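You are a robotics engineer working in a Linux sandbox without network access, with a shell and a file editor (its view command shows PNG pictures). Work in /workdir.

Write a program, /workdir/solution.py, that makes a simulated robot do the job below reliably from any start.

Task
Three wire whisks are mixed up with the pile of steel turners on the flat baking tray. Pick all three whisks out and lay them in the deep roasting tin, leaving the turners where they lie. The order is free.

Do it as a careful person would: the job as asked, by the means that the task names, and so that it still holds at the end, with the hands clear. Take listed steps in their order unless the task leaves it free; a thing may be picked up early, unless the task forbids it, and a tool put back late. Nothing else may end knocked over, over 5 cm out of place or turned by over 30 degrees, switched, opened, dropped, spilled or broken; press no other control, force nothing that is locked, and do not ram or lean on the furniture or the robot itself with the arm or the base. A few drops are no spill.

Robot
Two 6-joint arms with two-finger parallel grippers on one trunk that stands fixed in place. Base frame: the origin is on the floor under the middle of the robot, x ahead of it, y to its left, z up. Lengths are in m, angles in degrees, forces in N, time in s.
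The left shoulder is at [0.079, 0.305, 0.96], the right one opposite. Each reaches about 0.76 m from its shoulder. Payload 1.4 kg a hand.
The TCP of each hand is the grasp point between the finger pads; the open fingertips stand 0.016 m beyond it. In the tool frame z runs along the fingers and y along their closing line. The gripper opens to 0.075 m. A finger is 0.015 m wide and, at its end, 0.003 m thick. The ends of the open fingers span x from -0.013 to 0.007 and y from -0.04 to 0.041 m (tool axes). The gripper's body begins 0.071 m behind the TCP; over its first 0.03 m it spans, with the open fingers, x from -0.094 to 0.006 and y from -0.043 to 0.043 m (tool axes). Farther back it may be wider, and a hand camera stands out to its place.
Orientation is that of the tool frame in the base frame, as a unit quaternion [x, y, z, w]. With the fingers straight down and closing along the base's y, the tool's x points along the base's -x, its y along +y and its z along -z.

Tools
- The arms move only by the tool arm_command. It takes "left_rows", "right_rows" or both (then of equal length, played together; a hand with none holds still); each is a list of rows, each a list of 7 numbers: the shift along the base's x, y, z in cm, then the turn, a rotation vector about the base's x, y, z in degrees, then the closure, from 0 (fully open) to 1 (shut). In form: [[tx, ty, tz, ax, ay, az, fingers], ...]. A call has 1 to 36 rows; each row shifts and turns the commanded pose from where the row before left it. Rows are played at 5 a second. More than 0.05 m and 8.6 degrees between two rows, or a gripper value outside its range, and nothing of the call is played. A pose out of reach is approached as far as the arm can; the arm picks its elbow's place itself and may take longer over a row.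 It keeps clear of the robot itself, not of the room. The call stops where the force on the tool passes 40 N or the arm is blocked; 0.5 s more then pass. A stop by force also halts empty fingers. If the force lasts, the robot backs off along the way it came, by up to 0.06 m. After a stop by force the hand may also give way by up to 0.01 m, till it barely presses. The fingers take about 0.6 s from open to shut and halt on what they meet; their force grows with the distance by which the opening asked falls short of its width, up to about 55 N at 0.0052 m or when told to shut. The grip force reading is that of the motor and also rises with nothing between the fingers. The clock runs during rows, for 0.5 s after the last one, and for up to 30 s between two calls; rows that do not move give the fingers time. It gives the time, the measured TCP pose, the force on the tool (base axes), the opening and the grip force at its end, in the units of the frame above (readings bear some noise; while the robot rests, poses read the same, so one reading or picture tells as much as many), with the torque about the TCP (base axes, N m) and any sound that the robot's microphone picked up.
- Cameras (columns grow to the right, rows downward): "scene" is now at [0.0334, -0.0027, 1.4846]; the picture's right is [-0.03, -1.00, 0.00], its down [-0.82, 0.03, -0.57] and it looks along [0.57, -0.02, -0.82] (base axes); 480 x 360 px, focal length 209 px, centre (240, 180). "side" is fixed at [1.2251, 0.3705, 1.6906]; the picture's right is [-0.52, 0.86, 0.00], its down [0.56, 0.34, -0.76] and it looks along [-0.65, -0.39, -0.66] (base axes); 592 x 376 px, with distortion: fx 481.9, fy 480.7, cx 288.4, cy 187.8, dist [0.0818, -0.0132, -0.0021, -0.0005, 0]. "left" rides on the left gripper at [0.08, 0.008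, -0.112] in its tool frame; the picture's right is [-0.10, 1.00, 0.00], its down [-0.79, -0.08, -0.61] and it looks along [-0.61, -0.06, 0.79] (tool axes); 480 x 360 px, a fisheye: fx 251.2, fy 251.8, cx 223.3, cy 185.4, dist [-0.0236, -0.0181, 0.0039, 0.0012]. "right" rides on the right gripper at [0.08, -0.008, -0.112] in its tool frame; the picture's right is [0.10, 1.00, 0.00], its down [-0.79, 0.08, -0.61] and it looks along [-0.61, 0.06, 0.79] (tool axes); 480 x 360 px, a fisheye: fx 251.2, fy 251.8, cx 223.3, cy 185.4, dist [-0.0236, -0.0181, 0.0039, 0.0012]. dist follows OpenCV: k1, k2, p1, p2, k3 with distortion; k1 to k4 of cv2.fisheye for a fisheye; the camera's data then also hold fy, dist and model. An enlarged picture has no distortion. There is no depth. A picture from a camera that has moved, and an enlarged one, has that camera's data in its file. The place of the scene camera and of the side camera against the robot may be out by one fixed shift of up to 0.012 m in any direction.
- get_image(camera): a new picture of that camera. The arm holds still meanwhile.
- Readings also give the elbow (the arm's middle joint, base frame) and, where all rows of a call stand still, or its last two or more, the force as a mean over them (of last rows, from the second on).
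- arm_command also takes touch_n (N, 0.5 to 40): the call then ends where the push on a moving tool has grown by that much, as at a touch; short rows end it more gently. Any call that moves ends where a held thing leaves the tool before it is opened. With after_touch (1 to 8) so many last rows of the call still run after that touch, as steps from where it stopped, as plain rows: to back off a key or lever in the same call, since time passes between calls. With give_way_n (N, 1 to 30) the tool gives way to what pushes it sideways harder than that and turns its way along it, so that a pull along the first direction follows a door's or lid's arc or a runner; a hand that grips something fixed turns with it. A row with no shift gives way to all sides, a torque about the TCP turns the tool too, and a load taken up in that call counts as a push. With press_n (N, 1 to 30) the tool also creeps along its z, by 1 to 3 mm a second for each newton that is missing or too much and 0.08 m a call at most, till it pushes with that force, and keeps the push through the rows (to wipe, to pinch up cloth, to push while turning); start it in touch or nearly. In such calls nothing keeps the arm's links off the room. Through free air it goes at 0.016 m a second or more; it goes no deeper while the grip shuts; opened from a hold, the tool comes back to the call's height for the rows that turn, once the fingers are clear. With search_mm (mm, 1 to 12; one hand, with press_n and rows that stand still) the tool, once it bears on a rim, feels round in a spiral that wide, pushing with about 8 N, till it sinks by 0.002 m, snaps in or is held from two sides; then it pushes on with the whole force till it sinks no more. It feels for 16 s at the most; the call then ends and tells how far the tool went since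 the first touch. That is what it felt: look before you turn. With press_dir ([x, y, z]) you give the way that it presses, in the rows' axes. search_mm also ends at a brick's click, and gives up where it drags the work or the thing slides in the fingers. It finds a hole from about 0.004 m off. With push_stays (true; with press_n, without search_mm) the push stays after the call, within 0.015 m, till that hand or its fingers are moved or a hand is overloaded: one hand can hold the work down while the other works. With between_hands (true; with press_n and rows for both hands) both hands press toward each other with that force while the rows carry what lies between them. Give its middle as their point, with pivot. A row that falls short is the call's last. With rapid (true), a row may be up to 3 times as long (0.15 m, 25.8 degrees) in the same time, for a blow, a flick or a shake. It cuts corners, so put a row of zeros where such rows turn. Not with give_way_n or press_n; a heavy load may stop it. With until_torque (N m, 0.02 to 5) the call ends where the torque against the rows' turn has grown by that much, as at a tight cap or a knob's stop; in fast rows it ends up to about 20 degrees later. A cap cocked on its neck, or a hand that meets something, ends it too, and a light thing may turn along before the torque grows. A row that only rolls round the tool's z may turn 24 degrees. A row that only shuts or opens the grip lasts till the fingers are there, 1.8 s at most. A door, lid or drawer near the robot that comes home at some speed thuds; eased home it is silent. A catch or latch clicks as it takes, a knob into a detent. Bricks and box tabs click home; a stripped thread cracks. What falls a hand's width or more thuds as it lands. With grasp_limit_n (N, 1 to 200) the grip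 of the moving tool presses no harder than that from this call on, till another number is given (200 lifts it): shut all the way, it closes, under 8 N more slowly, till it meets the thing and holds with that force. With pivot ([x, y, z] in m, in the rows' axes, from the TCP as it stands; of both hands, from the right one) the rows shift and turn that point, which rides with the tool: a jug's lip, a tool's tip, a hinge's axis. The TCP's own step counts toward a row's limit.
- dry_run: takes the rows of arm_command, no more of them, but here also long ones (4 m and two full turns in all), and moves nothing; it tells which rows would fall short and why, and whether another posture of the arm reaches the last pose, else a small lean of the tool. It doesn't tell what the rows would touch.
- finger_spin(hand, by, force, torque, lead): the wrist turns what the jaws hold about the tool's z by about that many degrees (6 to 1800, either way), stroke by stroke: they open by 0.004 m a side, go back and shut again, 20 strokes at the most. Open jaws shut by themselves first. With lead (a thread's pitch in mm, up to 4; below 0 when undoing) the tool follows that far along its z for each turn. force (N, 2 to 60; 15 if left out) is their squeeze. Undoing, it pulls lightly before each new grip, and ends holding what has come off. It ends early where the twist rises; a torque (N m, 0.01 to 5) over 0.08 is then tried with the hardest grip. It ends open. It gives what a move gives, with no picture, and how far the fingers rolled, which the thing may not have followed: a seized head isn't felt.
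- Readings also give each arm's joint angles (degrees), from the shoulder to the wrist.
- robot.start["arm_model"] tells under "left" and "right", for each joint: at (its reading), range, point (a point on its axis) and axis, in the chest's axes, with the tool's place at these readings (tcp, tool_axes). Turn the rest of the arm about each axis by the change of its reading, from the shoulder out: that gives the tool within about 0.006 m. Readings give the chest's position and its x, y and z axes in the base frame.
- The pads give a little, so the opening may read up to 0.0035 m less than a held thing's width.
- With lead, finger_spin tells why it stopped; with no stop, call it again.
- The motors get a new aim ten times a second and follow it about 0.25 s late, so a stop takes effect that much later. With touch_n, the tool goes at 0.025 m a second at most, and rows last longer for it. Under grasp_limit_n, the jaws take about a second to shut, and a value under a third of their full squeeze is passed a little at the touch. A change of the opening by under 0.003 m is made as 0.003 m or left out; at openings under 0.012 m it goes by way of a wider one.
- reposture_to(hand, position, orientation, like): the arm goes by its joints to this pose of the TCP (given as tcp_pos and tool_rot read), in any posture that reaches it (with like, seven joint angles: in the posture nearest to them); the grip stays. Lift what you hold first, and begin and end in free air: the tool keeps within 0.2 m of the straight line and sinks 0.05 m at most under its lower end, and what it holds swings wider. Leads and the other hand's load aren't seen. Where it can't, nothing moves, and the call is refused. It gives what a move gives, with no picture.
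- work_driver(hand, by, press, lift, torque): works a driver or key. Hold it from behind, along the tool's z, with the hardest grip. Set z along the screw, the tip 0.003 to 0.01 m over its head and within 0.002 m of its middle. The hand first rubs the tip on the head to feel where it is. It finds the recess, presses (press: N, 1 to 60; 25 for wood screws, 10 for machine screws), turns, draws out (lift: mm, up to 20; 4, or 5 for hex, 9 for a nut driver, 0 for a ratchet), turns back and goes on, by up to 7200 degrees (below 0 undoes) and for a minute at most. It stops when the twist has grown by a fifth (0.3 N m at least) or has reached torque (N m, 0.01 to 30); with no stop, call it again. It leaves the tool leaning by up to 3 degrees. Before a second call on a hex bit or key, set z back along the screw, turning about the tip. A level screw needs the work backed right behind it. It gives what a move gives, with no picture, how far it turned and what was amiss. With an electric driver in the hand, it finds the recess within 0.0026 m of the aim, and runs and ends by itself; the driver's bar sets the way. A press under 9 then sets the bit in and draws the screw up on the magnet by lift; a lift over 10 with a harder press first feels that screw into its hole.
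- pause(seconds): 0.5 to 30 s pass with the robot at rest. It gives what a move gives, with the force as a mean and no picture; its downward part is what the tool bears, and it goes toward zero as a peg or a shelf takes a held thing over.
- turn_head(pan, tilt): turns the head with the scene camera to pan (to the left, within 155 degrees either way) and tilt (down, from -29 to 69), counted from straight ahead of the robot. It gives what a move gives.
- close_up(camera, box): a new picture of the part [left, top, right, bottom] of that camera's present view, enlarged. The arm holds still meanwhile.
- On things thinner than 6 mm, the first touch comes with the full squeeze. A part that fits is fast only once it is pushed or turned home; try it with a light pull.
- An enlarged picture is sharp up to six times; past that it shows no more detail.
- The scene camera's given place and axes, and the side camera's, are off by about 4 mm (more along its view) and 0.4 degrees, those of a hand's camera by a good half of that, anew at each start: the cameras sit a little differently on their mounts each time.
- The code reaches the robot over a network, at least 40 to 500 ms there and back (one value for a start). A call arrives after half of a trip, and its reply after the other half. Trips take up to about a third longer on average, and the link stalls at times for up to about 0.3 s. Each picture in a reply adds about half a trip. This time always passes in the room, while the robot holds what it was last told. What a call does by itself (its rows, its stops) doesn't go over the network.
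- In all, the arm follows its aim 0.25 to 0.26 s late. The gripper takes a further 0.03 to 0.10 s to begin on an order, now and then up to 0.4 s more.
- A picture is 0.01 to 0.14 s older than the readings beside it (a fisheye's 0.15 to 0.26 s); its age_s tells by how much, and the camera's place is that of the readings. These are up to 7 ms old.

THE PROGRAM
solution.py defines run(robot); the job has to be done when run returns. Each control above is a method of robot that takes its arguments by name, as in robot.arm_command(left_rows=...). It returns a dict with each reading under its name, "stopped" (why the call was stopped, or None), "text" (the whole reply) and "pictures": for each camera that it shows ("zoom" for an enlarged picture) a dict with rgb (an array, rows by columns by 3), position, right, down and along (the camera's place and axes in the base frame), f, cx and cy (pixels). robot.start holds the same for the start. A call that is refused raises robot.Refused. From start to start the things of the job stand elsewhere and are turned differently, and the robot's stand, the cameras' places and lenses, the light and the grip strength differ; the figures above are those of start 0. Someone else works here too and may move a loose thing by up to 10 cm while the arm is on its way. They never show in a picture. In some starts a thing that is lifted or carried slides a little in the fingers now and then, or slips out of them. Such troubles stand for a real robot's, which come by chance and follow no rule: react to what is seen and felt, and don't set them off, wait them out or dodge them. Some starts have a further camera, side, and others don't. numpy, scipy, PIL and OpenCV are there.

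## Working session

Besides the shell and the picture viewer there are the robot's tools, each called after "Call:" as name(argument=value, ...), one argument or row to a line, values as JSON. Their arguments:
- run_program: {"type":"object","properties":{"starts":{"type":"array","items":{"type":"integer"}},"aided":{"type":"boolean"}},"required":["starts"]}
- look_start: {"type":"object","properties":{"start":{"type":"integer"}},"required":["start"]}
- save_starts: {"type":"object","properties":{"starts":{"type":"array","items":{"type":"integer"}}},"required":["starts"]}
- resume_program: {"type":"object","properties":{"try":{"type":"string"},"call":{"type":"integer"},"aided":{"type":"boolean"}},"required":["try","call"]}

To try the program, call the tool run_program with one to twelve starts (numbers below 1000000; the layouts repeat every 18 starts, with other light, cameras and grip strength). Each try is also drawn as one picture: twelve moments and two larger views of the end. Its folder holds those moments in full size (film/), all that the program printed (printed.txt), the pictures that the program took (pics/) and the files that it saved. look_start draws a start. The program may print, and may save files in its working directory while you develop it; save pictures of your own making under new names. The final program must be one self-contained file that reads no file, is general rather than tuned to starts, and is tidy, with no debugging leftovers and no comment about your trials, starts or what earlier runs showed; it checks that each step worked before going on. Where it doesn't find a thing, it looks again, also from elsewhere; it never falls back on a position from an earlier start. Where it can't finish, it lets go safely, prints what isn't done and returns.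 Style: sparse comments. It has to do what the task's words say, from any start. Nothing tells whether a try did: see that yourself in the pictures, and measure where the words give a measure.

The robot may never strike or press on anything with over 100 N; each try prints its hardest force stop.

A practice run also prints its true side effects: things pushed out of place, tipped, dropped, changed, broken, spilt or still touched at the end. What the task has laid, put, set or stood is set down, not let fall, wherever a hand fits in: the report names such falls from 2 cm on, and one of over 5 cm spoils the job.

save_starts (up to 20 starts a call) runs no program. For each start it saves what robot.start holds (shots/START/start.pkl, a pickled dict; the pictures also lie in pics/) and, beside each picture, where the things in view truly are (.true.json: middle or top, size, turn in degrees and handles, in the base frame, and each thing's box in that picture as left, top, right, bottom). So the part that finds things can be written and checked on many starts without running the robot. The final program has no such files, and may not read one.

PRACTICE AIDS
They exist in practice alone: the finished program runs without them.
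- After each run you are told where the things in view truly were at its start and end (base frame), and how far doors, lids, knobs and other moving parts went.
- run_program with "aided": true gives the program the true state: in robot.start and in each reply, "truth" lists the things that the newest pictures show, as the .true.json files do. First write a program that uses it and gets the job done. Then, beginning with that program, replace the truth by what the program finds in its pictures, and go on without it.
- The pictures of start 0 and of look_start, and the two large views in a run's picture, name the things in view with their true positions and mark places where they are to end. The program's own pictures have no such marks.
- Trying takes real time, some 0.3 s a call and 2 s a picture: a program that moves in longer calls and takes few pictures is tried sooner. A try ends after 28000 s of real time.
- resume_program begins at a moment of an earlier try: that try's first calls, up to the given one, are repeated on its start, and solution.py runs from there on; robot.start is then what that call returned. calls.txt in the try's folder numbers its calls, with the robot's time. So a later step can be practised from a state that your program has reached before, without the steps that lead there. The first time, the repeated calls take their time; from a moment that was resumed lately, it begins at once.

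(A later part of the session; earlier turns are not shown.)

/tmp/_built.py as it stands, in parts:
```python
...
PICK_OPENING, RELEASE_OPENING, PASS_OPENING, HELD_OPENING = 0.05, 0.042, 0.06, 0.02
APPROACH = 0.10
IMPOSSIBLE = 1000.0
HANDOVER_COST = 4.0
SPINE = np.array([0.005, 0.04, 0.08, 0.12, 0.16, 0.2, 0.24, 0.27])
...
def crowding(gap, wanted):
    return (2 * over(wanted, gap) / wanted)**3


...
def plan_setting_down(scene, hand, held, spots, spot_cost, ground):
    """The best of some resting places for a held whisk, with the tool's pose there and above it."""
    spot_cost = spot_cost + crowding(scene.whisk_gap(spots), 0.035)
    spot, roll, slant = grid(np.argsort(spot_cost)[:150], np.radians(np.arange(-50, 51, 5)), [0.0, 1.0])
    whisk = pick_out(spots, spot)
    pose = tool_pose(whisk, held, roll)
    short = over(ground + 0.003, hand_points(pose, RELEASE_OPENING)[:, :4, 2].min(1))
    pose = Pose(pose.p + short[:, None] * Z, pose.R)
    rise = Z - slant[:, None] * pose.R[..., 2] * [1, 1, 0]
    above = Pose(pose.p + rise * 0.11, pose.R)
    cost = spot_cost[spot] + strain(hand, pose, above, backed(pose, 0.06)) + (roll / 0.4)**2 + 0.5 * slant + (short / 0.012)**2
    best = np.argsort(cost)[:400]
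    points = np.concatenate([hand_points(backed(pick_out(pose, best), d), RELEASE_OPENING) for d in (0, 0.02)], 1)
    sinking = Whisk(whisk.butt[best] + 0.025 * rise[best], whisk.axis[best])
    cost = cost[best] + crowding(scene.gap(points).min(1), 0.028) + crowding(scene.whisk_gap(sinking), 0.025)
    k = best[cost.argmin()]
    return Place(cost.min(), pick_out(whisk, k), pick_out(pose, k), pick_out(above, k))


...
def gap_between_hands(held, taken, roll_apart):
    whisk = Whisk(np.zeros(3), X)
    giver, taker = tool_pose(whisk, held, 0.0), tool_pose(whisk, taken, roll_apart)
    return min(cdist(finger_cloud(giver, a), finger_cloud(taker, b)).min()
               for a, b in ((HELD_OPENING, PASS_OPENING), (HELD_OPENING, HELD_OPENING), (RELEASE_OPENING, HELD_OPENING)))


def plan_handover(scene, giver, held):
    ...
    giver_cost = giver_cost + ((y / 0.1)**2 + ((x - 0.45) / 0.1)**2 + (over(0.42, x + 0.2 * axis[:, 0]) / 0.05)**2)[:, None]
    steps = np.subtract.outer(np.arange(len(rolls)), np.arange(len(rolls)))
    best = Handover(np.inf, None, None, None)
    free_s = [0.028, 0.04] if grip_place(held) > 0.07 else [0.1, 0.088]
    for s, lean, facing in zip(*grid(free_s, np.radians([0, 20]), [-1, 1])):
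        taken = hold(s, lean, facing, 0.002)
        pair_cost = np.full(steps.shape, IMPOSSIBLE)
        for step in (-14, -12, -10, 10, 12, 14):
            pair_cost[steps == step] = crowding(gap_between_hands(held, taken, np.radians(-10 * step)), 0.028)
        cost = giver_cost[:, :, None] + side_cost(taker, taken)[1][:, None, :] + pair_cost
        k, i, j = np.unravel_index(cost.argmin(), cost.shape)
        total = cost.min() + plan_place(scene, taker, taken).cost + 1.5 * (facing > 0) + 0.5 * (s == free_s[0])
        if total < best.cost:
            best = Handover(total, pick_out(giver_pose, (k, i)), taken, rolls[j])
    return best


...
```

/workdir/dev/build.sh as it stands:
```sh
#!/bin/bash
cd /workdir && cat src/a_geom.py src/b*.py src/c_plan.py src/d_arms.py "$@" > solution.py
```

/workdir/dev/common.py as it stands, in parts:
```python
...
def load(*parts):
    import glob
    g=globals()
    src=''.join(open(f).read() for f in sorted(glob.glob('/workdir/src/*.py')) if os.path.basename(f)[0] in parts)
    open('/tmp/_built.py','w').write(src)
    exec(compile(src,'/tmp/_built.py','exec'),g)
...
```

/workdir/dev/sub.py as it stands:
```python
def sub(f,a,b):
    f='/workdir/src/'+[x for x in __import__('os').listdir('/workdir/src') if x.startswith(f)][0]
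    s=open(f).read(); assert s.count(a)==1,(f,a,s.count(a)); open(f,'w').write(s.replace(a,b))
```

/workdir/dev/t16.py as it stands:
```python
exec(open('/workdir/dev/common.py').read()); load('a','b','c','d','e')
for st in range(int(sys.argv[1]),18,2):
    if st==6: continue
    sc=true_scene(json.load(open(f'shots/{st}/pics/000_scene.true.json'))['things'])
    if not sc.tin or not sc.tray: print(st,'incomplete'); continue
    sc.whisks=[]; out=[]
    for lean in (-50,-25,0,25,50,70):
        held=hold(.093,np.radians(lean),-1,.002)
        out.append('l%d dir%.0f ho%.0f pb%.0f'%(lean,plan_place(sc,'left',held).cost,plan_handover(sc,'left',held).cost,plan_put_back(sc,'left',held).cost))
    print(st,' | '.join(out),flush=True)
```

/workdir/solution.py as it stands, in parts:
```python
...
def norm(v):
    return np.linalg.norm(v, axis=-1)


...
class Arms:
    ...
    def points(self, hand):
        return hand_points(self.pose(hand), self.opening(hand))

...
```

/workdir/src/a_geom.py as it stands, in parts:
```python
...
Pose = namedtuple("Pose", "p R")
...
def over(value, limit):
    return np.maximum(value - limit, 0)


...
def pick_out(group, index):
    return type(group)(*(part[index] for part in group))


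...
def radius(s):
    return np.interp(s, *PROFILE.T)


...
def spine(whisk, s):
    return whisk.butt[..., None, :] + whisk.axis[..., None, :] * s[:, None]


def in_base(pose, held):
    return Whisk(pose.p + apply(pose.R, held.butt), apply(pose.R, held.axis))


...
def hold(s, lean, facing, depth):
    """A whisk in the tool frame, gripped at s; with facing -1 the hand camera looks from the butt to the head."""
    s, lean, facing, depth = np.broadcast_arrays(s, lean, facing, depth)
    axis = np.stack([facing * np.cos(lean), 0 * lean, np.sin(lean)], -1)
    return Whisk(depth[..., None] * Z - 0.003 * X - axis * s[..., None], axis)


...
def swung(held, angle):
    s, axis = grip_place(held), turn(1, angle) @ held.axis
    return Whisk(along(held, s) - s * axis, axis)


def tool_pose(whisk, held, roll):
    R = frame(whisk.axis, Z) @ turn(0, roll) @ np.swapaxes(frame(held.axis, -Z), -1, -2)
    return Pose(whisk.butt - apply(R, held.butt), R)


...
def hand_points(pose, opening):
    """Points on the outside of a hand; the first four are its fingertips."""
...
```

```bash
cd /workdir && python3 - <<'E'
exec(open('dev/sub.py').read())
sub('c','''    whisk = pick_out(spots, spot)
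    pose = tool_pose(whisk, held, roll)
    short = over(ground + 0.003, hand_points(pose, RELEASE_OPENING)[:, :4, 2].min(1))
    pose = Pose(pose.p + short[:, None] * Z, pose.R)
    rise = Z - slant[:, None] * pose.R[..., 2] * [1, 1, 0]
    above = Pose(pose.p + rise * 0.11, pose.R)
''','''    whisk = pick_out(spots, spot)
    # A whisk that hangs steeply in the fingers swings back as it touches down.
    lean = np.arcsin(held.axis[2])
    pose = tool_pose(whisk, swung(held, np.sign(held.axis[0]) * (lean - np.clip(lean, -MOST_LEAN, MOST_LEAN))), roll)
    short = over(ground + np.r_[[0.003] * 4, [0.012] * 46], hand_points(pose, RELEASE_OPENING)[..., 2]).max(1)
    pose = Pose(pose.p + short[:, None] * Z, pose.R)
    droop = over(ground, (spine(in_base(pose, held), SPINE)[..., 2] - radius(SPINE)).min(1))
    rise = Z - slant[:, None] * pose.R[..., 2] * [1, 1, 0]
    above = Pose(pose.p + rise * (0.11 + droop[:, None]), pose.R)
''')
sub('c','APPROACH = 0.10\n','APPROACH, MOST_LEAN = 0.10, np.radians(30)\n')
sub('c','''            pair_cost[steps == step] = crowding(gap_between_hands(held, taken, np.radians(-10 * step)), 0.028)
''','''            gap = gap_between_hands(held, taken, np.radians(-10 * step))
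            pair_cost[steps == step] = crowding(gap, 0.028) if gap > 0.01 else IMPOSSIBLE
''')
exec(open('/workdir/dev/common.py').read()); load('a','b','c')
print(hand_points(Pose(np.zeros(3),np.eye(3)),.042).round(3)[:12], len(hand_points(Pose(np.zeros(3),np.eye(3)),.042)))
for f in (-1,1):
    h=hold(.093,np.radians(50),f,.002); print(np.degrees(np.arcsin(swung(h,np.sign(h.axis[0])*np.radians(20)).axis[2])))
E
(python3 dev/t16.py 0 > /tmp/a0 & python3 dev/t16.py 1 > /tmp/a1; wait); cat /tmp/a0 /tmp/a1
```

```text
[[-0.013 -0.024  0.016]
 [-0.013  0.024  0.016]
 [ 0.007 -0.024  0.016]
 [ 0.007  0.024  0.016]
 [-0.022 -0.028  0.   ]
 [-0.022  0.028  0.   ]
 [-0.008 -0.028  0.   ]
 [-0.008  0.028  0.   ]
 [ 0.007 -0.028  0.   ]
 [ 0.007  0.028  0.   ]
 [-0.035 -0.032 -0.02 ]
 [-0.035  0.032 -0.02 ]] 50
30.000000000000004
30.000000000000004
0 l-50 dir11 ho16 pb1 | l-25 dir10 ho3 pb0 | l0 dir6 ho2 pb0 | l25 dir4 ho3 pb2 | l50 dir5 ho1002 pb3 | l70 dir7 ho1005 pb4
2 l-50 dir8 ho16 pb1 | l-25 dir8 ho3 pb0 | l0 dir5 ho2 pb0 | l25 dir1 ho3 pb1 | l50 dir2 ho1002 pb3 | l70 dir2 ho1005 pb4
4 l-50 dir1000 ho16 pb0 | l-25 dir1000 ho3 pb0 | l0 dir1000 ho2 pb0 | l25 dir13 ho3 pb1 | l50 dir11 ho1002 pb2 | l70 dir11 ho1005 pb3
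8 l-50 dir1000 ho15 pb1 | l-25 dir1000 ho3 pb0 | l0 dir1000 ho2 pb0 | l25 dir10 ho3 pb1 | l50 dir3 ho1001 pb3 | l70 dir5 ho1004 pb4
10 l-50 dir0 ho16 pb1 | l-25 dir1 ho3 pb0 | l0 dir1 ho2 pb0 | l25 dir0 ho3 pb0 | l50 dir0 ho1002 pb1 | l70 dir2 ho1005 pb2
12 l-50 dir1000 ho16 pb2 | l-25 dir1000 ho3 pb2 | l0 dir1000 ho2 pb1 | l25 dir14 ho3 pb0 | l50 dir14 ho1002 pb1 | l70 dir14 ho1005 pb1
14 l-50 dir5 ho15 pb1 | l-25 dir5 ho3 pb0 | l0 dir2 ho2 pb0 | l25 dir1 ho3 pb2 | l50 dir1 ho1001 pb4 | l70 dir2 ho1004 pb5
16 l-50 dir13 ho16 pb3 | l-25 dir21 ho3 pb3 | l0 dir8 ho2 pb1 | l25 dir2 ho3 pb0 | l50 dir2 ho1002 pb1 | l70 dir2 ho1005 pb2
1 l-50 dir1000 ho16 pb2 | l-25 dir1000 ho3 pb2 | l0 dir1000 ho2 pb1 | l25 dir1000 ho3 pb0 | l50 dir1000 ho1001 pb1 | l70 dir1000 ho1004 pb2
3 l-50 dir11 ho16 pb1 | l-25 dir9 ho3 pb2 | l0 dir6 ho2 pb1 | l25 dir3 ho3 pb0 | l50 dir3 ho1001 pb1 | l70 dir5 ho1004 pb2
5 l-50 dir1000 ho16 pb1 | l-25 dir1000 ho3 pb0 | l0 dir14 ho2 pb0 | l25 dir1 ho3 pb2 | l50 dir1 ho1001 pb4 | l70 dir1 ho1004 pb5
7 l-50 dir1000 ho18 pb1 | l-25 dir1000 ho5 pb1 | l0 dir10 ho4 pb0 | l25 dir0 ho5 pb0 | l50 dir1 ho1004 pb1 | l70 dir1 ho1007 pb2
9 l-50 dir1000 ho16 pb1 | l-25 dir1000 ho3 pb1 | l0 dir1000 ho2 pb0 | l25 dir1000 ho3 pb2 | l50 dir1000 ho1002 pb4 | l70 dir1000 ho1005 pb5
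11 l-50 dir1000 ho16 pb1 | l-25 dir1000 ho4 pb1 | l0 dir1000 ho3 pb0 | l25 dir8 ho4 pb0 | l50 dir8 ho1001 pb1 | l70 dir8 ho1004 pb2
13 l-50 dir13 ho16 pb3 | l-25 dir20 ho3 pb3 | l0 dir9 ho2 pb1 | l25 dir2 ho3 pb0 | l50 dir2 ho1002 pb1 | l70 dir2 ho1005 pb2
15 l-50 dir1000 ho16 pb0 | l-25 dir1000 ho3 pb0 | l0 dir1000 ho2 pb0 | l25 dir12 ho3 pb1 | l50 dir9 ho1001 pb1 | l70 dir9 ho1004 pb2
17 l-50 dir8 ho16 pb0 | l-25 dir8 ho3 pb0 | l0 dir4 ho2 pb0 | l25 dir1 ho3 pb0 | l50 dir1 ho1001 pb1 | l70 dir2 ho1004 pb2
```

```bash
cd /workdir && python3 - <<'E'
exec(open('dev/sub.py').read())
sub('c','''    short = over(ground + np.r_[[0.003] * 4, [0.012] * 46], hand_points(pose, RELEASE_OPENING)[..., 2]).max(1)
''','''    points = hand_points(pose, RELEASE_OPENING)
    short = over(ground + 0.1 * norm(points - pose.p[:, None]), points[..., 2]).max(1)
''')
E
python3 dev/t6.py | cut -c1-220; dev/build.sh src/e_job.py dev/recorder.py dev/debug.py; python3 -c "import ast;ast.parse(open('solution.py').read())"
```

```text
0 l0.0 s0.09 f-1 z0.889 pb1 dir7 ho2 H s0.039 f-1 | l0.2 s0.09 f-1 z0.889 pb1 dir1000 ho2 H s0.039 f-1 | l0.5 s0.09 f-1 z0.891 pb1 dir1000 ho2 H s0.039 f-1
1 r4.9 s0.10 f1 z0.895 pb4 dir0 ho1004 | l0.3 s0.09 f-1 z0.891 pb1 dir1000 ho2 H s0.039 f-1 | l1.3 s0.09 f-1 z0.895 pb0 dir1000 ho2 H s0.039 f-1
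2 l0.0 s0.09 f-1 z0.889 pb1 dir5 ho3 | l0.2 s0.09 f-1 z0.889 pb1 dir13 ho4 H s0.039 f-1 | l0.3 s0.09 f-1 z0.891 pb1 dir1000 ho5 H s0.039 f-1
3 l1.3 s0.09 f-1 z0.895 pb3 dir5 ho2 | r4.8 s0.10 f1 z0.895 pb4 dir2 ho11 | l0.4 s0.09 f-1 z0.891 pb1 dir1000 ho2 H s0.039 f-1
4 l0.0 s0.09 f-1 z0.889 pb1 dir1000 ho2 H s0.039 f-1 | l0.2 s0.09 f-1 z0.889 pb1 dir1000 ho3 H s0.039 f-1 | l0.6 s0.09 f-1 z0.892 pb1 dir1000 ho4 H s0.027 f-1
5 l0.0 s0.09 f-1 z0.889 pb1 dir14 ho2 H s0.039 f-1 | l0.2 s0.09 f-1 z0.889 pb1 dir14 ho2 H s0.039 f-1 | l0.6 s0.09 f-1 z0.893 pb0 dir8 ho2 H s0.039 f-1
7 l0.9 s0.09 f-1 z0.893 pb3 dir1000 ho4 H s0.027 f-1 | l1.7 s0.09 f-1 z0.890 pb2 dir1000 ho7 H s0.027 f-1 | l2.2 s0.09 f-1 z0.890 pb2 dir1000 ho11 H s0.027 f-1
8 l0.0 s0.09 f-1 z0.889 pb1 dir1000 ho2 H s0.039 f-1 | l0.2 s0.09 f-1 z0.889 pb1 dir1000 ho3 H s0.039 f-1 | l0.5 s0.09 f-1 z0.891 pb1 dir1000 ho4 H s0.039 f-1
9 l0.1 s0.09 f-1 z0.889 pb1 dir1000 ho3 H s0.039 f-1 | l0.3 s0.09 f-1 z0.891 pb1 dir1000 ho4 H s0.039 f-1 | l0.9 s0.09 f-1 z0.894 pb0 dir1000 ho6 H s0.039 f-1
10 l0.9 s0.09 f-1 z0.893 pb2 dir1 ho2 | l1.0 s0.09 f-1 z0.890 pb2 dir2 ho3 | l1.3 s0.09 f-1 z0.890 pb1 dir6 ho5
11 r4.8 s0.10 f1 z0.895 pb4 dir0 ho7 | l0.3 s0.09 f-1 z0.891 pb1 dir1000 ho4 H s0.039 f-1 | l0.9 s0.09 f-1 z0.893 pb0 dir1000 ho5 H s0.039 f-1
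12 l0.0 s0.09 f-1 z0.889 pb1 dir1000 ho2 H s0.039 f-1 | l0.3 s0.09 f-1 z0.891 pb1 dir1000 ho2 H s0.039 f-1 | l0.9 s0.09 f-1 z0.893 pb0 dir1000 ho2 H s0.039 f-1
13 l0.9 s0.09 f-1 z0.893 pb2 dir5 ho2 | l0.0 s0.09 f-1 z0.889 pb1 dir1000 ho2 H s0.039 f-1 | l0.3 s0.09 f-1 z0.891 pb1 dir1000 ho2 H s0.039 f-1
14 l0.0 s0.09 f-1 z0.889 pb1 dir3 ho2 | l0.6 s0.09 f-1 z0.893 pb0 dir4 ho2 | l0.2 s0.09 f-1 z0.889 pb1 dir1000 ho4 H s0.039 f-1
15 l0.1 s0.09 f-1 z0.889 pb1 dir1000 ho3 H s0.039 f-1 | l0.3 s0.09 f-1 z0.891 pb1 dir1000 ho3 H s0.039 f-1 | l0.9 s0.09 f-1 z0.894 pb0 dir1000 ho5 H s0.039 f-1
16 l0.0 s0.09 f-1 z0.889 pb1 dir9 ho2 H s0.039 f-1 | r6.6 s0.10 f1 z0.894 pb2 dir0 ho7 | l0.6 s0.09 f-1 z0.893 pb1 dir6 ho2 H s0.039 f-1
17 l0.0 s0.09 f-1 z0.889 pb1 dir4 ho2 | l0.2 s0.09 f-1 z0.889 pb1 dir10 ho2 H s0.039 f-1 | l0.6 s0.09 f-1 z0.893 pb0 dir8 ho2 H s0.039 f-1
```

Call:
run_program(
  starts=[19,41,33,45,37,39,55,56,57,58,59,61],
  aided=true,
)

```text
start 19: the program ran to its end; ended at 407 s after 280 calls; force stops 0; side effects: none; picture: runs/014_start19/film.png
truly, at the start (base frame, m): whisk middle [0.641, 0.101, 0.895], turned -87.0 degrees; sheet top [0.542, -0.331, 0.864], turned -45.0 degrees; whisk middle [0.549, 0.093, 0.9], turned -90.0 degrees; whisk middle [0.444, 0.102, 0.896], turned -86.0 degrees; roasting tin middle [0.542, -0.331, 0.885], turned -45.0 degrees; turner middle [0.555, 0.192, 0.87], turned 0.0 degrees; turner middle [0.555, 0.102, 0.87], turned -180.0 degrees; baking tray middle [0.565, 0.103, 0.87], turned 0.0 degrees; turner middle [0.555, 0.012, 0.87], turned 0.0 degrees
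truly, at the end (base frame, m): whisk middle [0.643, 0.101, 0.894], turned -88.0 degrees; sheet top [0.542, -0.331, 0.864], turned -45.0 degrees; whisk middle [0.547, -0.312, 0.882], turned -50.0 degrees; whisk middle [0.455, -0.379, 0.888], turned 135.0 degrees
Setback: the fingers did not close on the handle.
Setback: the fingers did not close on the handle.
Setback: the fingers did not close on the handle.
Setback: the fingers did not close on the handle.
Setback: the fingers did not close on the handle.
Setback: the whisk has moved.
Setback: the fingers did not close on the handle.
Not done: 1 of the whisks not seen in the tin.

start 41: the program ran to its end; ended at 581 s after 337 calls; force stops 0; side effects: none; picture: runs/014_start41/film.png
truly, at the start (base frame, m): whisk middle [0.591, 0.305, 0.895], turned -87.0 degrees; sheet top [0.553, -0.125, 0.864], turned 166.0 degrees; whisk middle [0.499, 0.297, 0.9], turned -90.0 degrees; whisk middle [0.394, 0.306, 0.896], turned -86.0 degrees; turner middle [0.505, 0.306, 0.87], turned -180.0 degrees; baking tray middle [0.515, 0.307, 0.87], turned 0.0 degrees; turner middle [0.505, 0.396, 0.87], turned 0.0 degrees; turner middle [0.505, 0.216, 0.87], turned 0.0 degrees; roasting tin middle [0.553, -0.125, 0.885], turned 166.0 degrees
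truly, at the end (base frame, m): whisk middle [0.601, -0.122, 0.902], turned -26.0 degrees; sheet top [0.553, -0.125, 0.864], turned 166.0 degrees; whisk middle [0.547, -0.034, 0.91], turned 84.0 degrees; whisk middle [0.538, -0.193, 0.882], turned -12.0 degrees
Setback: there is no way to bring the whisk to the tin.
Setback: the whisk is not where it was.
Setback: the whisk has moved.
Setback: the whisk has moved.
Setback: the whisk has moved.
Setback: the whisk has moved.
Setback: the whisk has moved.
Not done: 2 of the whisks not seen in the tin.

start 33: the program ran to its end; ended at 284 s after 178 calls; force stops 0; side effects: none; picture: runs/014_start33/film.png
truly, at the start (base frame, m): whisk middle [0.641, 0.17, 0.895], turned -87.0 degrees; sheet top [0.557, -0.267, 0.864], turned -74.0 degrees; whisk middle [0.548, 0.162, 0.9], turned -90.0 degrees; whisk middle [0.443, 0.171, 0.896], turned -85.0 degrees; roasting tin middle [0.557, -0.267, 0.885], turned -74.0 degrees; turner middle [0.555, 0.171, 0.87], turned -180.0 degrees; turner middle [0.555, 0.261, 0.87], turned 0.0 degrees; baking tray middle [0.565, 0.172, 0.87], turned 0.0 degrees; turner middle [0.555, 0.081, 0.87], turned 0.0 degrees
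truly, at the end (base frame, m): whisk middle [0.652, -0.2, 0.882], turned -71.0 degrees; sheet top [0.557, -0.267, 0.864], turned -74.0 degrees; whisk middle [0.595, -0.303, 0.882], turned -75.0 degrees; whisk middle [0.479, -0.327, 0.888], turned -80.0 degrees
Done: all three whisks lie in the tin.

start 45: the program ran to its end; ended at 294 s after 174 calls; force stops 0; side effects: none; picture: runs/014_start45/film.png
truly, at the start (base frame, m): whisk middle [0.641, 0.293, 0.895], turned -87.0 degrees; sheet top [0.689, -0.145, 0.864], turned -34.0 degrees; whisk middle [0.55, 0.285, 0.9], turned -90.0 degrees; whisk middle [0.444, 0.294, 0.896], turned -85.0 degrees; turner middle [0.555, 0.294, 0.87], turned -180.0 degrees; baking tray middle [0.565, 0.295, 0.87], turned 0.0 degrees; turner middle [0.555, 0.384, 0.87], turned 0.0 degrees; turner middle [0.555, 0.204, 0.87], turned 0.0 degrees; roasting tin middle [0.689, -0.145, 0.885], turned -34.0 degrees
truly, at the end (base frame, m): whisk middle [0.73, -0.049, 0.882], turned -33.0 degrees; sheet top [0.689, -0.145, 0.864], turned -34.0 degrees; whisk middle [0.669, -0.132, 0.888], turned -38.0 degrees; whisk middle [0.611, -0.212, 0.888], turned -39.0 degrees
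Done: all three whisks lie in the tin.

start 37: the program ran to its end; ended at 392 s after 258 calls; force stops 0; side effects: none; picture: runs/014_start37/film.png
truly, at the start (base frame, m): whisk middle [0.641, 0.101, 0.895], turned -87.0 degrees; sheet top [0.542, -0.331, 0.864], turned -45.0 degrees; whisk middle [0.549, 0.093, 0.9], turned -90.0 degrees; whisk middle [0.444, 0.102, 0.896], turned -86.0 degrees; roasting tin middle [0.542, -0.331, 0.885], turned -45.0 degrees; turner middle [0.555, 0.192, 0.87], turned 0.0 degrees; turner middle [0.555, 0.102, 0.87], turned -180.0 degrees; baking tray middle [0.565, 0.103, 0.87], turned 0.0 degrees; turner middle [0.555, 0.012, 0.87], turned 0.0 degrees
truly, at the end (base frame, m): whisk middle [0.642, 0.101, 0.895], turned -87.0 degrees; sheet top [0.542, -0.331, 0.864], turned -45.0 degrees; whisk middle [0.541, -0.335, 0.882], turned -52.0 degrees; whisk middle [0.435, -0.376, 0.888], turned 135.0 degrees
Setback: the fingers did not close on the handle.
Setback: the fingers did not close on the handle.
Setback: the fingers did not close on the handle.
Setback: the fingers did not close on the handle.
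Setback: the fingers did not close on the handle.
Setback: the fingers did not close on the handle.
Setback: the fingers did not close on the handle.
Not done: 1 of the whisks not seen in the tin.

start 39: the program ran to its end; ended at 238 s after 151 calls; force stops 0; side effects: none; picture: runs/014_start39/film.png
truly, at the start (base frame, m): whisk middle [0.64, 0.098, 0.895], turned -87.0 degrees; sheet top [0.539, -0.267, 0.864], turned -168.0 degrees; whisk middle [0.55, 0.09, 0.9], turned -90.0 degrees; whisk middle [0.444, 0.099, 0.896], turned -86.0 degrees; roasting tin middle [0.539, -0.267, 0.885], turned -168.0 degrees; turner middle [0.555, 0.189, 0.87], turned 0.0 degrees; turner middle [0.555, 0.099, 0.87], turned -180.0 degrees; baking tray middle [0.565, 0.1, 0.87], turned 0.0 degrees; turner middle [0.555, 0.009, 0.87], turned 0.0 degrees
truly, at the end (base frame, m): whisk middle [0.49, -0.183, 0.888], turned 7.0 degrees; sheet top [0.539, -0.267, 0.864], turned -168.0 degrees; whisk middle [0.566, -0.261, 0.882], turned 7.0 degrees; whisk middle [0.522, -0.356, 0.892], turned -170.0 degrees
Done: all three whisks lie in the tin.

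start 55: the program ran to its end; ended at 438 s after 264 calls; force stops 0; side effects: none; picture: runs/014_start55/film.png
truly, at the start (base frame, m): whisk middle [0.641, 0.101, 0.895], turned -87.0 degrees; sheet top [0.542, -0.331, 0.864], turned -45.0 degrees; whisk middle [0.549, 0.093, 0.9], turned -90.0 degrees; whisk middle [0.444, 0.102, 0.896], turned -86.0 degrees; roasting tin middle [0.542, -0.331, 0.885], turned -45.0 degrees; turner middle [0.555, 0.192, 0.87], turned 0.0 degrees; turner middle [0.555, 0.102, 0.87], turned -180.0 degrees; baking tray middle [0.565, 0.103, 0.87], turned 0.0 degrees; turner middle [0.555, 0.012, 0.87], turned 0.0 degrees
truly, at the end (base frame, m): whisk middle [0.642, 0.101, 0.895], turned -86.0 degrees; sheet top [0.542, -0.331, 0.864], turned -45.0 degrees; whisk middle [0.504, -0.311, 0.888], turned 132.0 degrees; whisk middle [0.435, -0.38, 0.888], turned 135.0 degrees
Setback: the fingers did not close on the handle.
Setback: the fingers did not close on the handle.
Setback: the fingers did not close on the handle.
Setback: the fingers did not close on the handle.
Setback: the fingers did not close on the handle.
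Setback: the fingers did not close on the handle.
Setback: the fingers did not close on the handle.
Not done: 1 of the whisks not seen in the tin.

start 56: the program ran to its end; ended at 243 s after 155 calls; force stops 0; side effects: none; picture: runs/014_start56/film.png
truly, at the start (base frame, m): whisk middle [0.564, 0.268, 0.895], turned -86.0 degrees; sheet top [0.595, -0.157, 0.864], turned -94.0 degrees; whisk middle [0.475, 0.262, 0.9], turned -90.0 degrees; whisk middle [0.369, 0.27, 0.896], turned -86.0 degrees; turner middle [0.481, 0.27, 0.87], turned -180.0 degrees; baking tray middle [0.491, 0.271, 0.87], turned 0.0 degrees; turner middle [0.481, 0.36, 0.87], turned 0.0 degrees; turner middle [0.481, 0.18, 0.87], turned 0.0 degrees; roasting tin middle [0.595, -0.157, 0.885], turned -94.0 degrees
truly, at the end (base frame, m): whisk middle [0.657, -0.194, 0.878], turned 86.0 degrees; sheet top [0.595, -0.157, 0.864], turned -94.0 degrees; whisk middle [0.59, -0.12, 0.882], turned 84.0 degrees; whisk middle [0.499, -0.117, 0.888], turned -97.0 degrees
Done: all three whisks lie in the tin.

start 57: the program ran to its end; ended at 231 s after 144 calls; force stops 0; side effects: none; picture: runs/014_start57/film.png
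truly, at the start (base frame, m): whisk middle [0.64, 0.098, 0.895], turned -87.0 degrees; sheet top [0.539, -0.267, 0.864], turned -168.0 degrees; whisk middle [0.55, 0.09, 0.9], turned -90.0 degrees; whisk middle [0.444, 0.099, 0.896], turned -86.0 degrees; roasting tin middle [0.539, -0.267, 0.885], turned -168.0 degrees; turner middle [0.555, 0.189, 0.87], turned 0.0 degrees; turner middle [0.555, 0.099, 0.87], turned -180.0 degrees; baking tray middle [0.565, 0.1, 0.87], turned 0.0 degrees; turner middle [0.555, 0.009, 0.87], turned 0.0 degrees
truly, at the end (base frame, m): whisk middle [0.482, -0.191, 0.888], turned 8.0 degrees; sheet top [0.539, -0.267, 0.864], turned -168.0 degrees; whisk middle [0.568, -0.263, 0.882], turned 7.0 degrees; whisk middle [0.53, -0.361, 0.892], turned -170.0 degrees
Done: all three whisks lie in the tin.

start 58: the program ran to its end; ended at 288 s after 168 calls; force stops 0; side effects: none; picture: runs/014_start58/film.png
truly, at the start (base frame, m): whisk middle [0.591, 0.225, 0.895], turned -87.0 degrees; sheet top [0.691, -0.137, 0.864], turned -7.0 degrees; whisk middle [0.499, 0.218, 0.9], turned -90.0 degrees; whisk middle [0.393, 0.226, 0.896], turned -85.0 degrees; turner middle [0.505, 0.226, 0.87], turned -180.0 degrees; turner middle [0.505, 0.316, 0.87], turned 0.0 degrees; baking tray middle [0.515, 0.227, 0.87], turned 0.0 degrees; roasting tin middle [0.691, -0.137, 0.885], turned -7.0 degrees; turner middle [0.505, 0.136, 0.87], turned 0.0 degrees
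truly, at the end (base frame, m): whisk middle [0.661, -0.05, 0.882], turned -12.0 degrees; sheet top [0.691, -0.137, 0.864], turned -7.0 degrees; whisk middle [0.658, -0.136, 0.888], turned -15.0 degrees; whisk middle [0.651, -0.231, 0.888], turned -15.0 degrees
Done: all three whisks lie in the tin.

start 59: the program ran to its end; ended at 337 s after 233 calls; force stops 0; side effects: none; picture: runs/014_start59/film.png
truly, at the start (base frame, m): whisk middle [0.591, 0.305, 0.895], turned -87.0 degrees; sheet top [0.553, -0.125, 0.864], turned 166.0 degrees; whisk middle [0.499, 0.297, 0.9], turned -90.0 degrees; whisk middle [0.394, 0.306, 0.896], turned -86.0 degrees; turner middle [0.505, 0.306, 0.87], turned -180.0 degrees; baking tray middle [0.515, 0.307, 0.87], turned 0.0 degrees; turner middle [0.505, 0.396, 0.87], turned 0.0 degrees; turner middle [0.505, 0.216, 0.87], turned 0.0 degrees; roasting tin middle [0.553, -0.125, 0.885], turned 166.0 degrees
truly, at the end (base frame, m): whisk middle [0.56, -0.124, 0.9], turned -6.0 degrees; sheet top [0.553, -0.125, 0.864], turned 166.0 degrees; whisk middle [0.51, -0.109, 0.893], turned 82.0 degrees; whisk middle [0.529, -0.198, 0.882], turned -8.0 degrees
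Setback: there is no way to bring the whisk to the tin.
Done: all three whisks lie in the tin.

start 61: the program ran to its end; ended at 745 s after 390 calls; force stops 0; side effects: none; picture: runs/014_start61/film.png
truly, at the start (base frame, m): whisk middle [0.591, 0.485, 0.895], turned -87.0 degrees; sheet top [0.676, 0.116, 0.864], turned 13.0 degrees; whisk middle [0.498, 0.475, 0.9], turned -90.0 degrees; whisk middle [0.393, 0.486, 0.896], turned -85.0 degrees; turner middle [0.505, 0.486, 0.87], turned -180.0 degrees; turner middle [0.505, 0.576, 0.87], turned 0.0 degrees; baking tray middle [0.515, 0.487, 0.87], turned 0.0 degrees; turner middle [0.505, 0.396, 0.87], turned 0.0 degrees
truly, at the end (base frame, m): whisk middle [0.63, 0.204, 0.888], turned 7.0 degrees; sheet top [0.676, 0.116, 0.864], turned 13.0 degrees; whisk middle [0.501, 0.489, 0.9], turned -92.0 degrees; whisk middle [0.662, 0.012, 0.888], turned 7.0 degrees
Setback: the first hand leaves no room on the handle.
Setback: the first hand leaves no room on the handle.
Setback: the first hand leaves no room on the handle.
Setback: the first hand leaves no room on the handle.
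Setback: the first hand leaves no room on the handle.
Setback: the first hand leaves no room on the handle.
Setback: the first hand leaves no room on the handle.
Not done: 1 of the whisks not seen in the tin.
```

```bash
cd /workdir; sed -n 1,200p runs/014_start19/events.txt | cut -c1-260 | sed -n 28,75p
```

```text
t124 c79 grip left 0.042 0.0422 F [-0.6, -0.5, -1.4]
t134 c82 handed over cost2.2 taken s0.039 [-0.94  0.    0.34] roll30
t138 c83 routed right w 0.0194 believed (0.536 -0.311 0.998 y-45 t4)
t138 c86 swing right 0 [1.35] believed (0.536 -0.311 0.998 y-45 t4) fit (0.519 -0.299 0.929 y-44 t-34) TRUE (0.537 -0.303 0.980 y-46 t147)
t138 c93 tin same
t146 c95 reach right [10. -3.  9.] lag [ 4.  1. 10.] F [0.6, 0.3, 2.8]
t149 c97 grip right 0.042 0.0422 F [-1.3, -2.0, 1.3]
t149 c97 set down right cost0.2 (0.541 -0.315 0.888 y-46 t5)
t157 c112 survey tin [ 0.555 -0.329  2.35 ] tray [ 0.576  0.109 -0.   ] (0.642 0.102 0.895 y-87 t5) (0.465 -0.370 0.887 y138 t5) (0.549 -0.313 0.887 y-47 t5) [2.6, 2.47, 2.09, 1.13, 1.05] TRUE (0.641 0.100 0.895 y-87 t7) (0.547 -0.312 0.882 y-50 t120) (0.455 -
t157 c112 choose ('left', 1.3, '(0.642 0.102 0.895 y-87 t5)', 's0.092', 'ax', [-0.98, 0.0, 0.17], 'roll25')
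t174 c115 lying left (0.630 0.109 0.899 y-85 t3) d20 [1.54, 1.33, 1.23, 1.14] TRUE (0.641 0.100 0.895 y-87 t7)
t178 c118 centre (0.633 0.110 0.899 y-84 t3) d2 [1.5]
t181 c120 reach left [ 1. -1. -4.] lag [0. 0. 2.] F [-12.4, 5.1, -1.6]
t182 c121 grip left 0 0.0 F [0.1, 0.9, 0.6]
t182 c121 FAILED transfer None
t184 c122 grip left 0.042 0.0416 F [0.5, -0.1, 1.4]
t194 c125 recovered
t194 c137 survey tin [ 0.555 -0.329  2.35 ] tray [ 0.576  0.109 -0.001] (0.644 0.104 0.895 y-88 t5) (0.465 -0.370 0.887 y138 t5) (0.549 -0.312 0.887 y-47 t5) [2.59, 2.48, 2.13, 1.1, 1.05] TRUE (0.643 0.101 0.894 y-88 t7) (0.547 -0.312 0.882 y-50 t120) (0.455 -
t194 c137 choose ('left', 3.8, '(0.644 0.104 0.895 y-88 t5)', 's0.059', 'ax', [-0.98, 0.0, 0.17], 'roll25')
t212 c140 lying left (0.633 0.111 0.899 y-86 t3) d21 [1.48, 1.33, 1.21] TRUE (0.643 0.101 0.894 y-88 t7)
t216 c143 centre (0.637 0.112 0.899 y-84 t3) d3 [1.32]
t218 c144 reach left [-3.  1. -1.] lag [-3.  2.  4.] F [-5.3, 1.2, 1.2]
t219 c145 grip left 0 0.0 F [0.9, 0.2, 1.1]
t219 c145 FAILED transfer None
t221 c146 grip left 0.042 0.0416 F [-4.8, 0.9, -0.4]
t231 c149 recovered
t231 c161 survey tin [ 0.555 -0.329  2.348] tray [ 0.576  0.109 -0.   ] (0.644 0.104 0.895 y-88 t5) (0.465 -0.370 0.887 y138 t5) (0.549 -0.312 0.887 y-47 t5) [2.59, 2.48, 2.13, 1.11, 1.04] TRUE (0.643 0.101 0.894 y-88 t7) (0.547 -0.312 0.882 y-50 t120) (0.455 
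t231 c161 choose ('left', 4.8, '(0.644 0.104 0.895 y-88 t5)', 's0.093', 'ax', [-1.0, 0.0, 0.0], 'roll30')
t247 c164 lying left (0.632 0.109 0.899 y-86 t3) d20 [1.57, 1.27, 1.15] TRUE (0.643 0.101 0.894 y-88 t7)
t251 c167 centre (0.636 0.109 0.899 y-85 t3) d3 [1.56]
t254 c169 reach left [3. 1. 0.] lag [-1. -1.  3.] F [-11.3, 2.6, -1.2]
t255 c170 grip left 0 0.0 F [-2.3, -0.2, 0.8]
t255 c170 FAILED transfer None
t257 c171 grip left 0.042 0.0418 F [-2.0, 0.0, -0.1]
t267 c174 recovered
t267 c186 survey tin [ 0.553 -0.327  2.35 ] tray [ 0.576  0.109 -0.001] (0.644 0.104 0.895 y-88 t5) (0.465 -0.369 0.887 y138 t5) (0.549 -0.312 0.887 y-47 t5) [2.59, 2.47, 2.14, 1.38, 1.07] TRUE (0.643 0.101 0.894 y-88 t7) (0.547 -0.312 0.882 y-50 t120) (0.455 
t267 c186 choose ('left', 6.1, '(0.644 0.104 0.895 y-88 t5)', 's0.035', 'ax', [-1.0, 0.0, 0.0], 'roll25')
t284 c189 lying left (0.633 0.111 0.899 y-87 t3) d19 [1.6, 1.37, 1.33, 1.15] TRUE (0.643 0.101 0.894 y-88 t7)
t287 c192 centre (0.637 0.111 0.899 y-85 t3) d3 [1.52]
t290 c193 reach left [-1. -2. -3.] lag [-1. -1.  4.] F [-1.2, 1.2, -0.1]
t291 c194 grip left 0 0.0 F [-6.0, 1.2, -0.1]
t291 c194 FAILED transfer None
t293 c195 grip left 0.042 0.042 F [-5.8, 1.1, -0.3]
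t303 c198 recovered
t303 c210 survey tin [ 0.555 -0.329  2.35 ] tray [ 0.576  0.109 -0.001] (0.644 0.103 0.895 y-88 t5) (0.465 -0.370 0.887 y138 t5) (0.549 -0.312 0.887 y-47 t5) [2.59, 2.47, 2.11, 1.11, 1.05] TRUE (0.643 0.101 0.894 y-88 t7) (0.547 -0.312 0.882 y-50 t120) (0.455 
t303 c210 choose ('left', 7.8, '(0.644 0.103 0.895 y-88 t5)', 's0.093', 'ax', [-1.0, 0.0, 0.0], 'roll30')
t320 c213 lying left (0.632 0.108 0.899 y-86 t3) d20 [1.57, 1.27, 1.17] TRUE (0.643 0.101 0.894 y-88 t7)
t323 c216 centre (0.636 0.108 0.899 y-85 t3) d3 [1.58]
```

```bash
cd /workdir && cat runs/014_start41/events.txt | cut -c1-260 | sed -n 30,90p
```

```text
t145 c77 routed left w 0.019 believed (0.521 0.024 0.982 y16 t-2)
t145 c79 swing left 0 [1.54, 1.53, 1.27, 1.26] believed (0.521 0.024 0.982 y16 t-2) fit (0.537 0.021 0.978 y-2 t-11) TRUE (0.521 0.037 0.982 y9 t78)
t156 c82 offered (0.508 0.019 0.979 y8 t-7) exp (0.521 0.024 0.982 y16 t-2) s0.107 [1.38] TRUE (0.521 0.036 0.982 y9 t78)
t159 c83 reach right [1. 1. 4.] lag [-1. -2.  5.] F [1.4, -0.4, 1.6]
t159 c85 offered (0.513 0.023 0.977 y10 t-8) exp (0.508 0.019 0.979 y8 t-7) s0.101 [1.32] TRUE (0.521 0.036 0.982 y9 t79)
t162 c86 reach right [-0.  0. -1.] lag [-1. -2.  5.] F [-2.0, -1.3, 1.5]
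t164 c87 grip right 0 0.0213 F [-0.2, -0.5, 1.4]
t165 c88 grip left 0.042 0.0418 F [-3.3, 0.0, -0.3]
t176 c91 handed over cost2.4 taken s0.039 [-0.94  0.    0.34] roll30
t179 c92 routed right w 0.0205 believed (0.542 -0.030 0.999 y-14 t3)
t179 c95 swing right 0 [1.6, 1.34] believed (0.542 -0.030 0.999 y-14 t3) fit (0.486 -0.005 0.899 y-8 t-56) TRUE (0.552 -0.020 1.001 y-15 t99)
t179 c102 tin [ 0.45  -0.063  1.567]
t192 c103 routed right w 0.0198 believed (0.538 -0.085 0.994 y89 t3)
t192 c105 swing right 3 [2.13, 2.09, 1.27] believed (0.538 -0.085 0.994 y89 t3) fit (0.531 -0.071 1.010 y91 t-0) TRUE (0.527 -0.072 0.997 y87 t114)
t192 c112 tin [ 0.561 -0.125  2.893]
t206 c113 routed right w 0.019 believed (0.542 -0.031 0.998 y-14 t3)
t206 c116 swing right 0 [1.62, 1.36] believed (0.542 -0.031 0.998 y-14 t3) fit (0.488 -0.006 0.895 y-8 t-56) TRUE (0.552 -0.021 0.994 y-15 t89)
t206 c123 tin [ 0.45  -0.062  1.575]
t219 c124 routed right w 0.019 believed (0.537 -0.048 0.994 y90 t3)
t219 c126 swing right 10 [2.07, 1.79, 1.32, 1.24] believed (0.537 -0.048 0.994 y90 t3) fit (0.536 -0.034 0.994 y89 t-7) TRUE (0.529 -0.036 0.985 y85 t108)
t219 c133 tin [ 0.561 -0.125  2.892]
t233 c134 routed right w 0.019 believed (0.543 -0.030 0.999 y-14 t3)
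t233 c137 swing right 0 [1.62, 1.36] believed (0.543 -0.030 0.999 y-14 t3) fit (0.490 -0.005 0.893 y-9 t-56) TRUE (0.551 -0.019 0.982 y-15 t88)
t233 c144 tin [ 0.45  -0.062  1.574]
t247 c145 routed right w 0.019 believed (0.536 -0.049 0.994 y90 t3)
t247 c147 swing right 14 [2.05, 1.66, 1.32, 1.24] believed (0.536 -0.049 0.994 y90 t3) fit (0.537 -0.034 0.986 y88 t-11) TRUE (0.530 -0.038 0.978 y85 t107)
t247 c147 FAILED transfer None
t252 c148 routed right w 0.019 believed (0.539 -0.067 0.997 y89 t-1)
t255 c150 reach right [ 5.  5. 11.] lag [ 7.  9. 10.] F [-0.9, -0.4, 2.2]
t258 c152 grip right 0.042 0.0422 F [-2.6, 0.4, -1.4]
t258 c152 set down right cost1.2 (0.540 -0.062 0.888 y90 t5)
t268 c155 recovered
t268 c165 survey tin [ 0.559 -0.125  2.894] tray [0.526 0.311 0.004] (0.546 -0.057 0.910 y97 t14) (0.550 -0.052 0.907 y96 t13) (0.537 -0.195 0.897 y-7 t9) [2.37, 2.34, 2.17, 1.9, 1.5] TRUE (0.591 0.305 0.895 y-87 t7) (0.522 -0.050 0.921 y87 t118) (0.536 -0.192
t268 c165 choose ('right', 0.3, '(0.546 -0.057 0.910 y97 t14)', 's0.093', 'ax', [-1.0, 0.0, 0.0], 'roll-15')
t287 c168 lying right (0.532 -0.053 0.914 y90 t21) d36 [1.98, 1.85, 1.3, 1.12] TRUE (0.522 -0.050 0.921 y87 t118)
t292 c171 lying right (0.551 -0.042 0.910 y100 t16) d47 [1.79, 1.13, 1.11, 1.1] TRUE (0.522 -0.050 0.921 y87 t118)
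t297 c174 find_lying RAISED the whisk is not where it was [1.2, 1.74, 1.25, 1.63, 1.32, 1.12]
t297 c174 FAILED transfer None
t310 c177 recovered
t310 c187 survey tin [ 0.56  -0.125  2.893] tray [0.526 0.311 0.005] (0.546 -0.051 0.912 y98 t15) (0.538 -0.195 0.897 y-7 t9) (0.591 0.303 0.895 y-86 t5) [2.44, 2.17, 1.91, 1.5, 1.23] TRUE (0.591 0.305 0.895 y-87 t7) (0.522 -0.050 0.921 y87 t118) (0.536 -0.192
t310 c187 choose ('left', 0.6, '(0.591 0.303 0.895 y-86 t5)', 's0.093', 'ax', [-1.0, 0.0, 0.0], 'roll15')
t331 c190 lying left (0.584 0.304 0.896 y-92 t5) d9 [1.92, 1.49, 1.27, 1.24] TRUE (0.591 0.305 0.895 y-87 t7)
t334 c193 centre (0.588 0.304 0.896 y-92 t5) d3 [1.91]
t337 c194 reach left [ 2. -2. -1.] lag [0. 1. 6.] F [-9.1, 0.1, -0.9]
t339 c195 grip left 0 0.0175 F [-1.2, 0.8, 0.8]
t341 c198 swing left -3 [1.76, 1.3, 1.2, 1.03] believed (0.560 0.313 0.977 y-92 t5) fit (0.559 0.306 0.982 y-90 t9) TRUE (0.564 0.313 0.978 y-87 t19)
t352 c199 routed left w 0.0175 believed (0.522 0.022 0.986 y16 t-1)
t352 c201 swing left 1 [1.76, 1.69, 1.36, 1.34] believed (0.522 0.022 0.986 y16 t-1) fit (0.531 0.027 0.992 y15 t-3) TRUE (0.521 0.030 0.982 y11 t101)
t361 c204 offered (0.512 0.014 0.981 y10 t-6) exp (0.522 0.022 0.986 y16 t-1) s0.104 [1.36] TRUE (0.521 0.030 0.981 y11 t101)
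t364 c205 reach right [1. 1. 6.] lag [ 0. -2.  7.] F [0.3, -0.8, 2.1]
t364 c207 offered (0.522 0.017 0.977 y11 t-8) exp (0.512 0.014 0.981 y10 t-6) s0.093 [1.42] TRUE (0.521 0.030 0.981 y11 t101)
t368 c209 reach right [ 1.  1. -4.] lag [-0. -2. -1.] F [-5.8, -1.4, -3.0]
t370 c210 grip right 0 0.0209 F [-2.6, -0.7, 0.5]
t371 c211 grip left 0.042 0.0422 F [-1.6, -0.4, 0.3]
t382 c214 handed over cost17.2 taken s0.039 [-0.94  0.    0.34] roll30
t385 c215 routed right w 0.0209 believed (0.591 -0.115 1.001 y-13 t4)
t385 c218 swing right 0 [1.37] believed (0.591 -0.115 1.001 y-13 t4) fit (0.539 -0.106 0.920 y-13 t-48) TRUE (0.590 -0.103 0.998 y-13 t131)
t385 c225 tin same
t396 c227 reach right [16.  4. 19.] lag [16.  6. 34.] F [-1.5, 0.2, 10.3]
t398 c229 grip right 0.042 0.0426 F [-5.0, -2.7, -1.2]
t398 c229 set down right cost15.4 (0.596 -0.118 0.888 y-14 t5)
```

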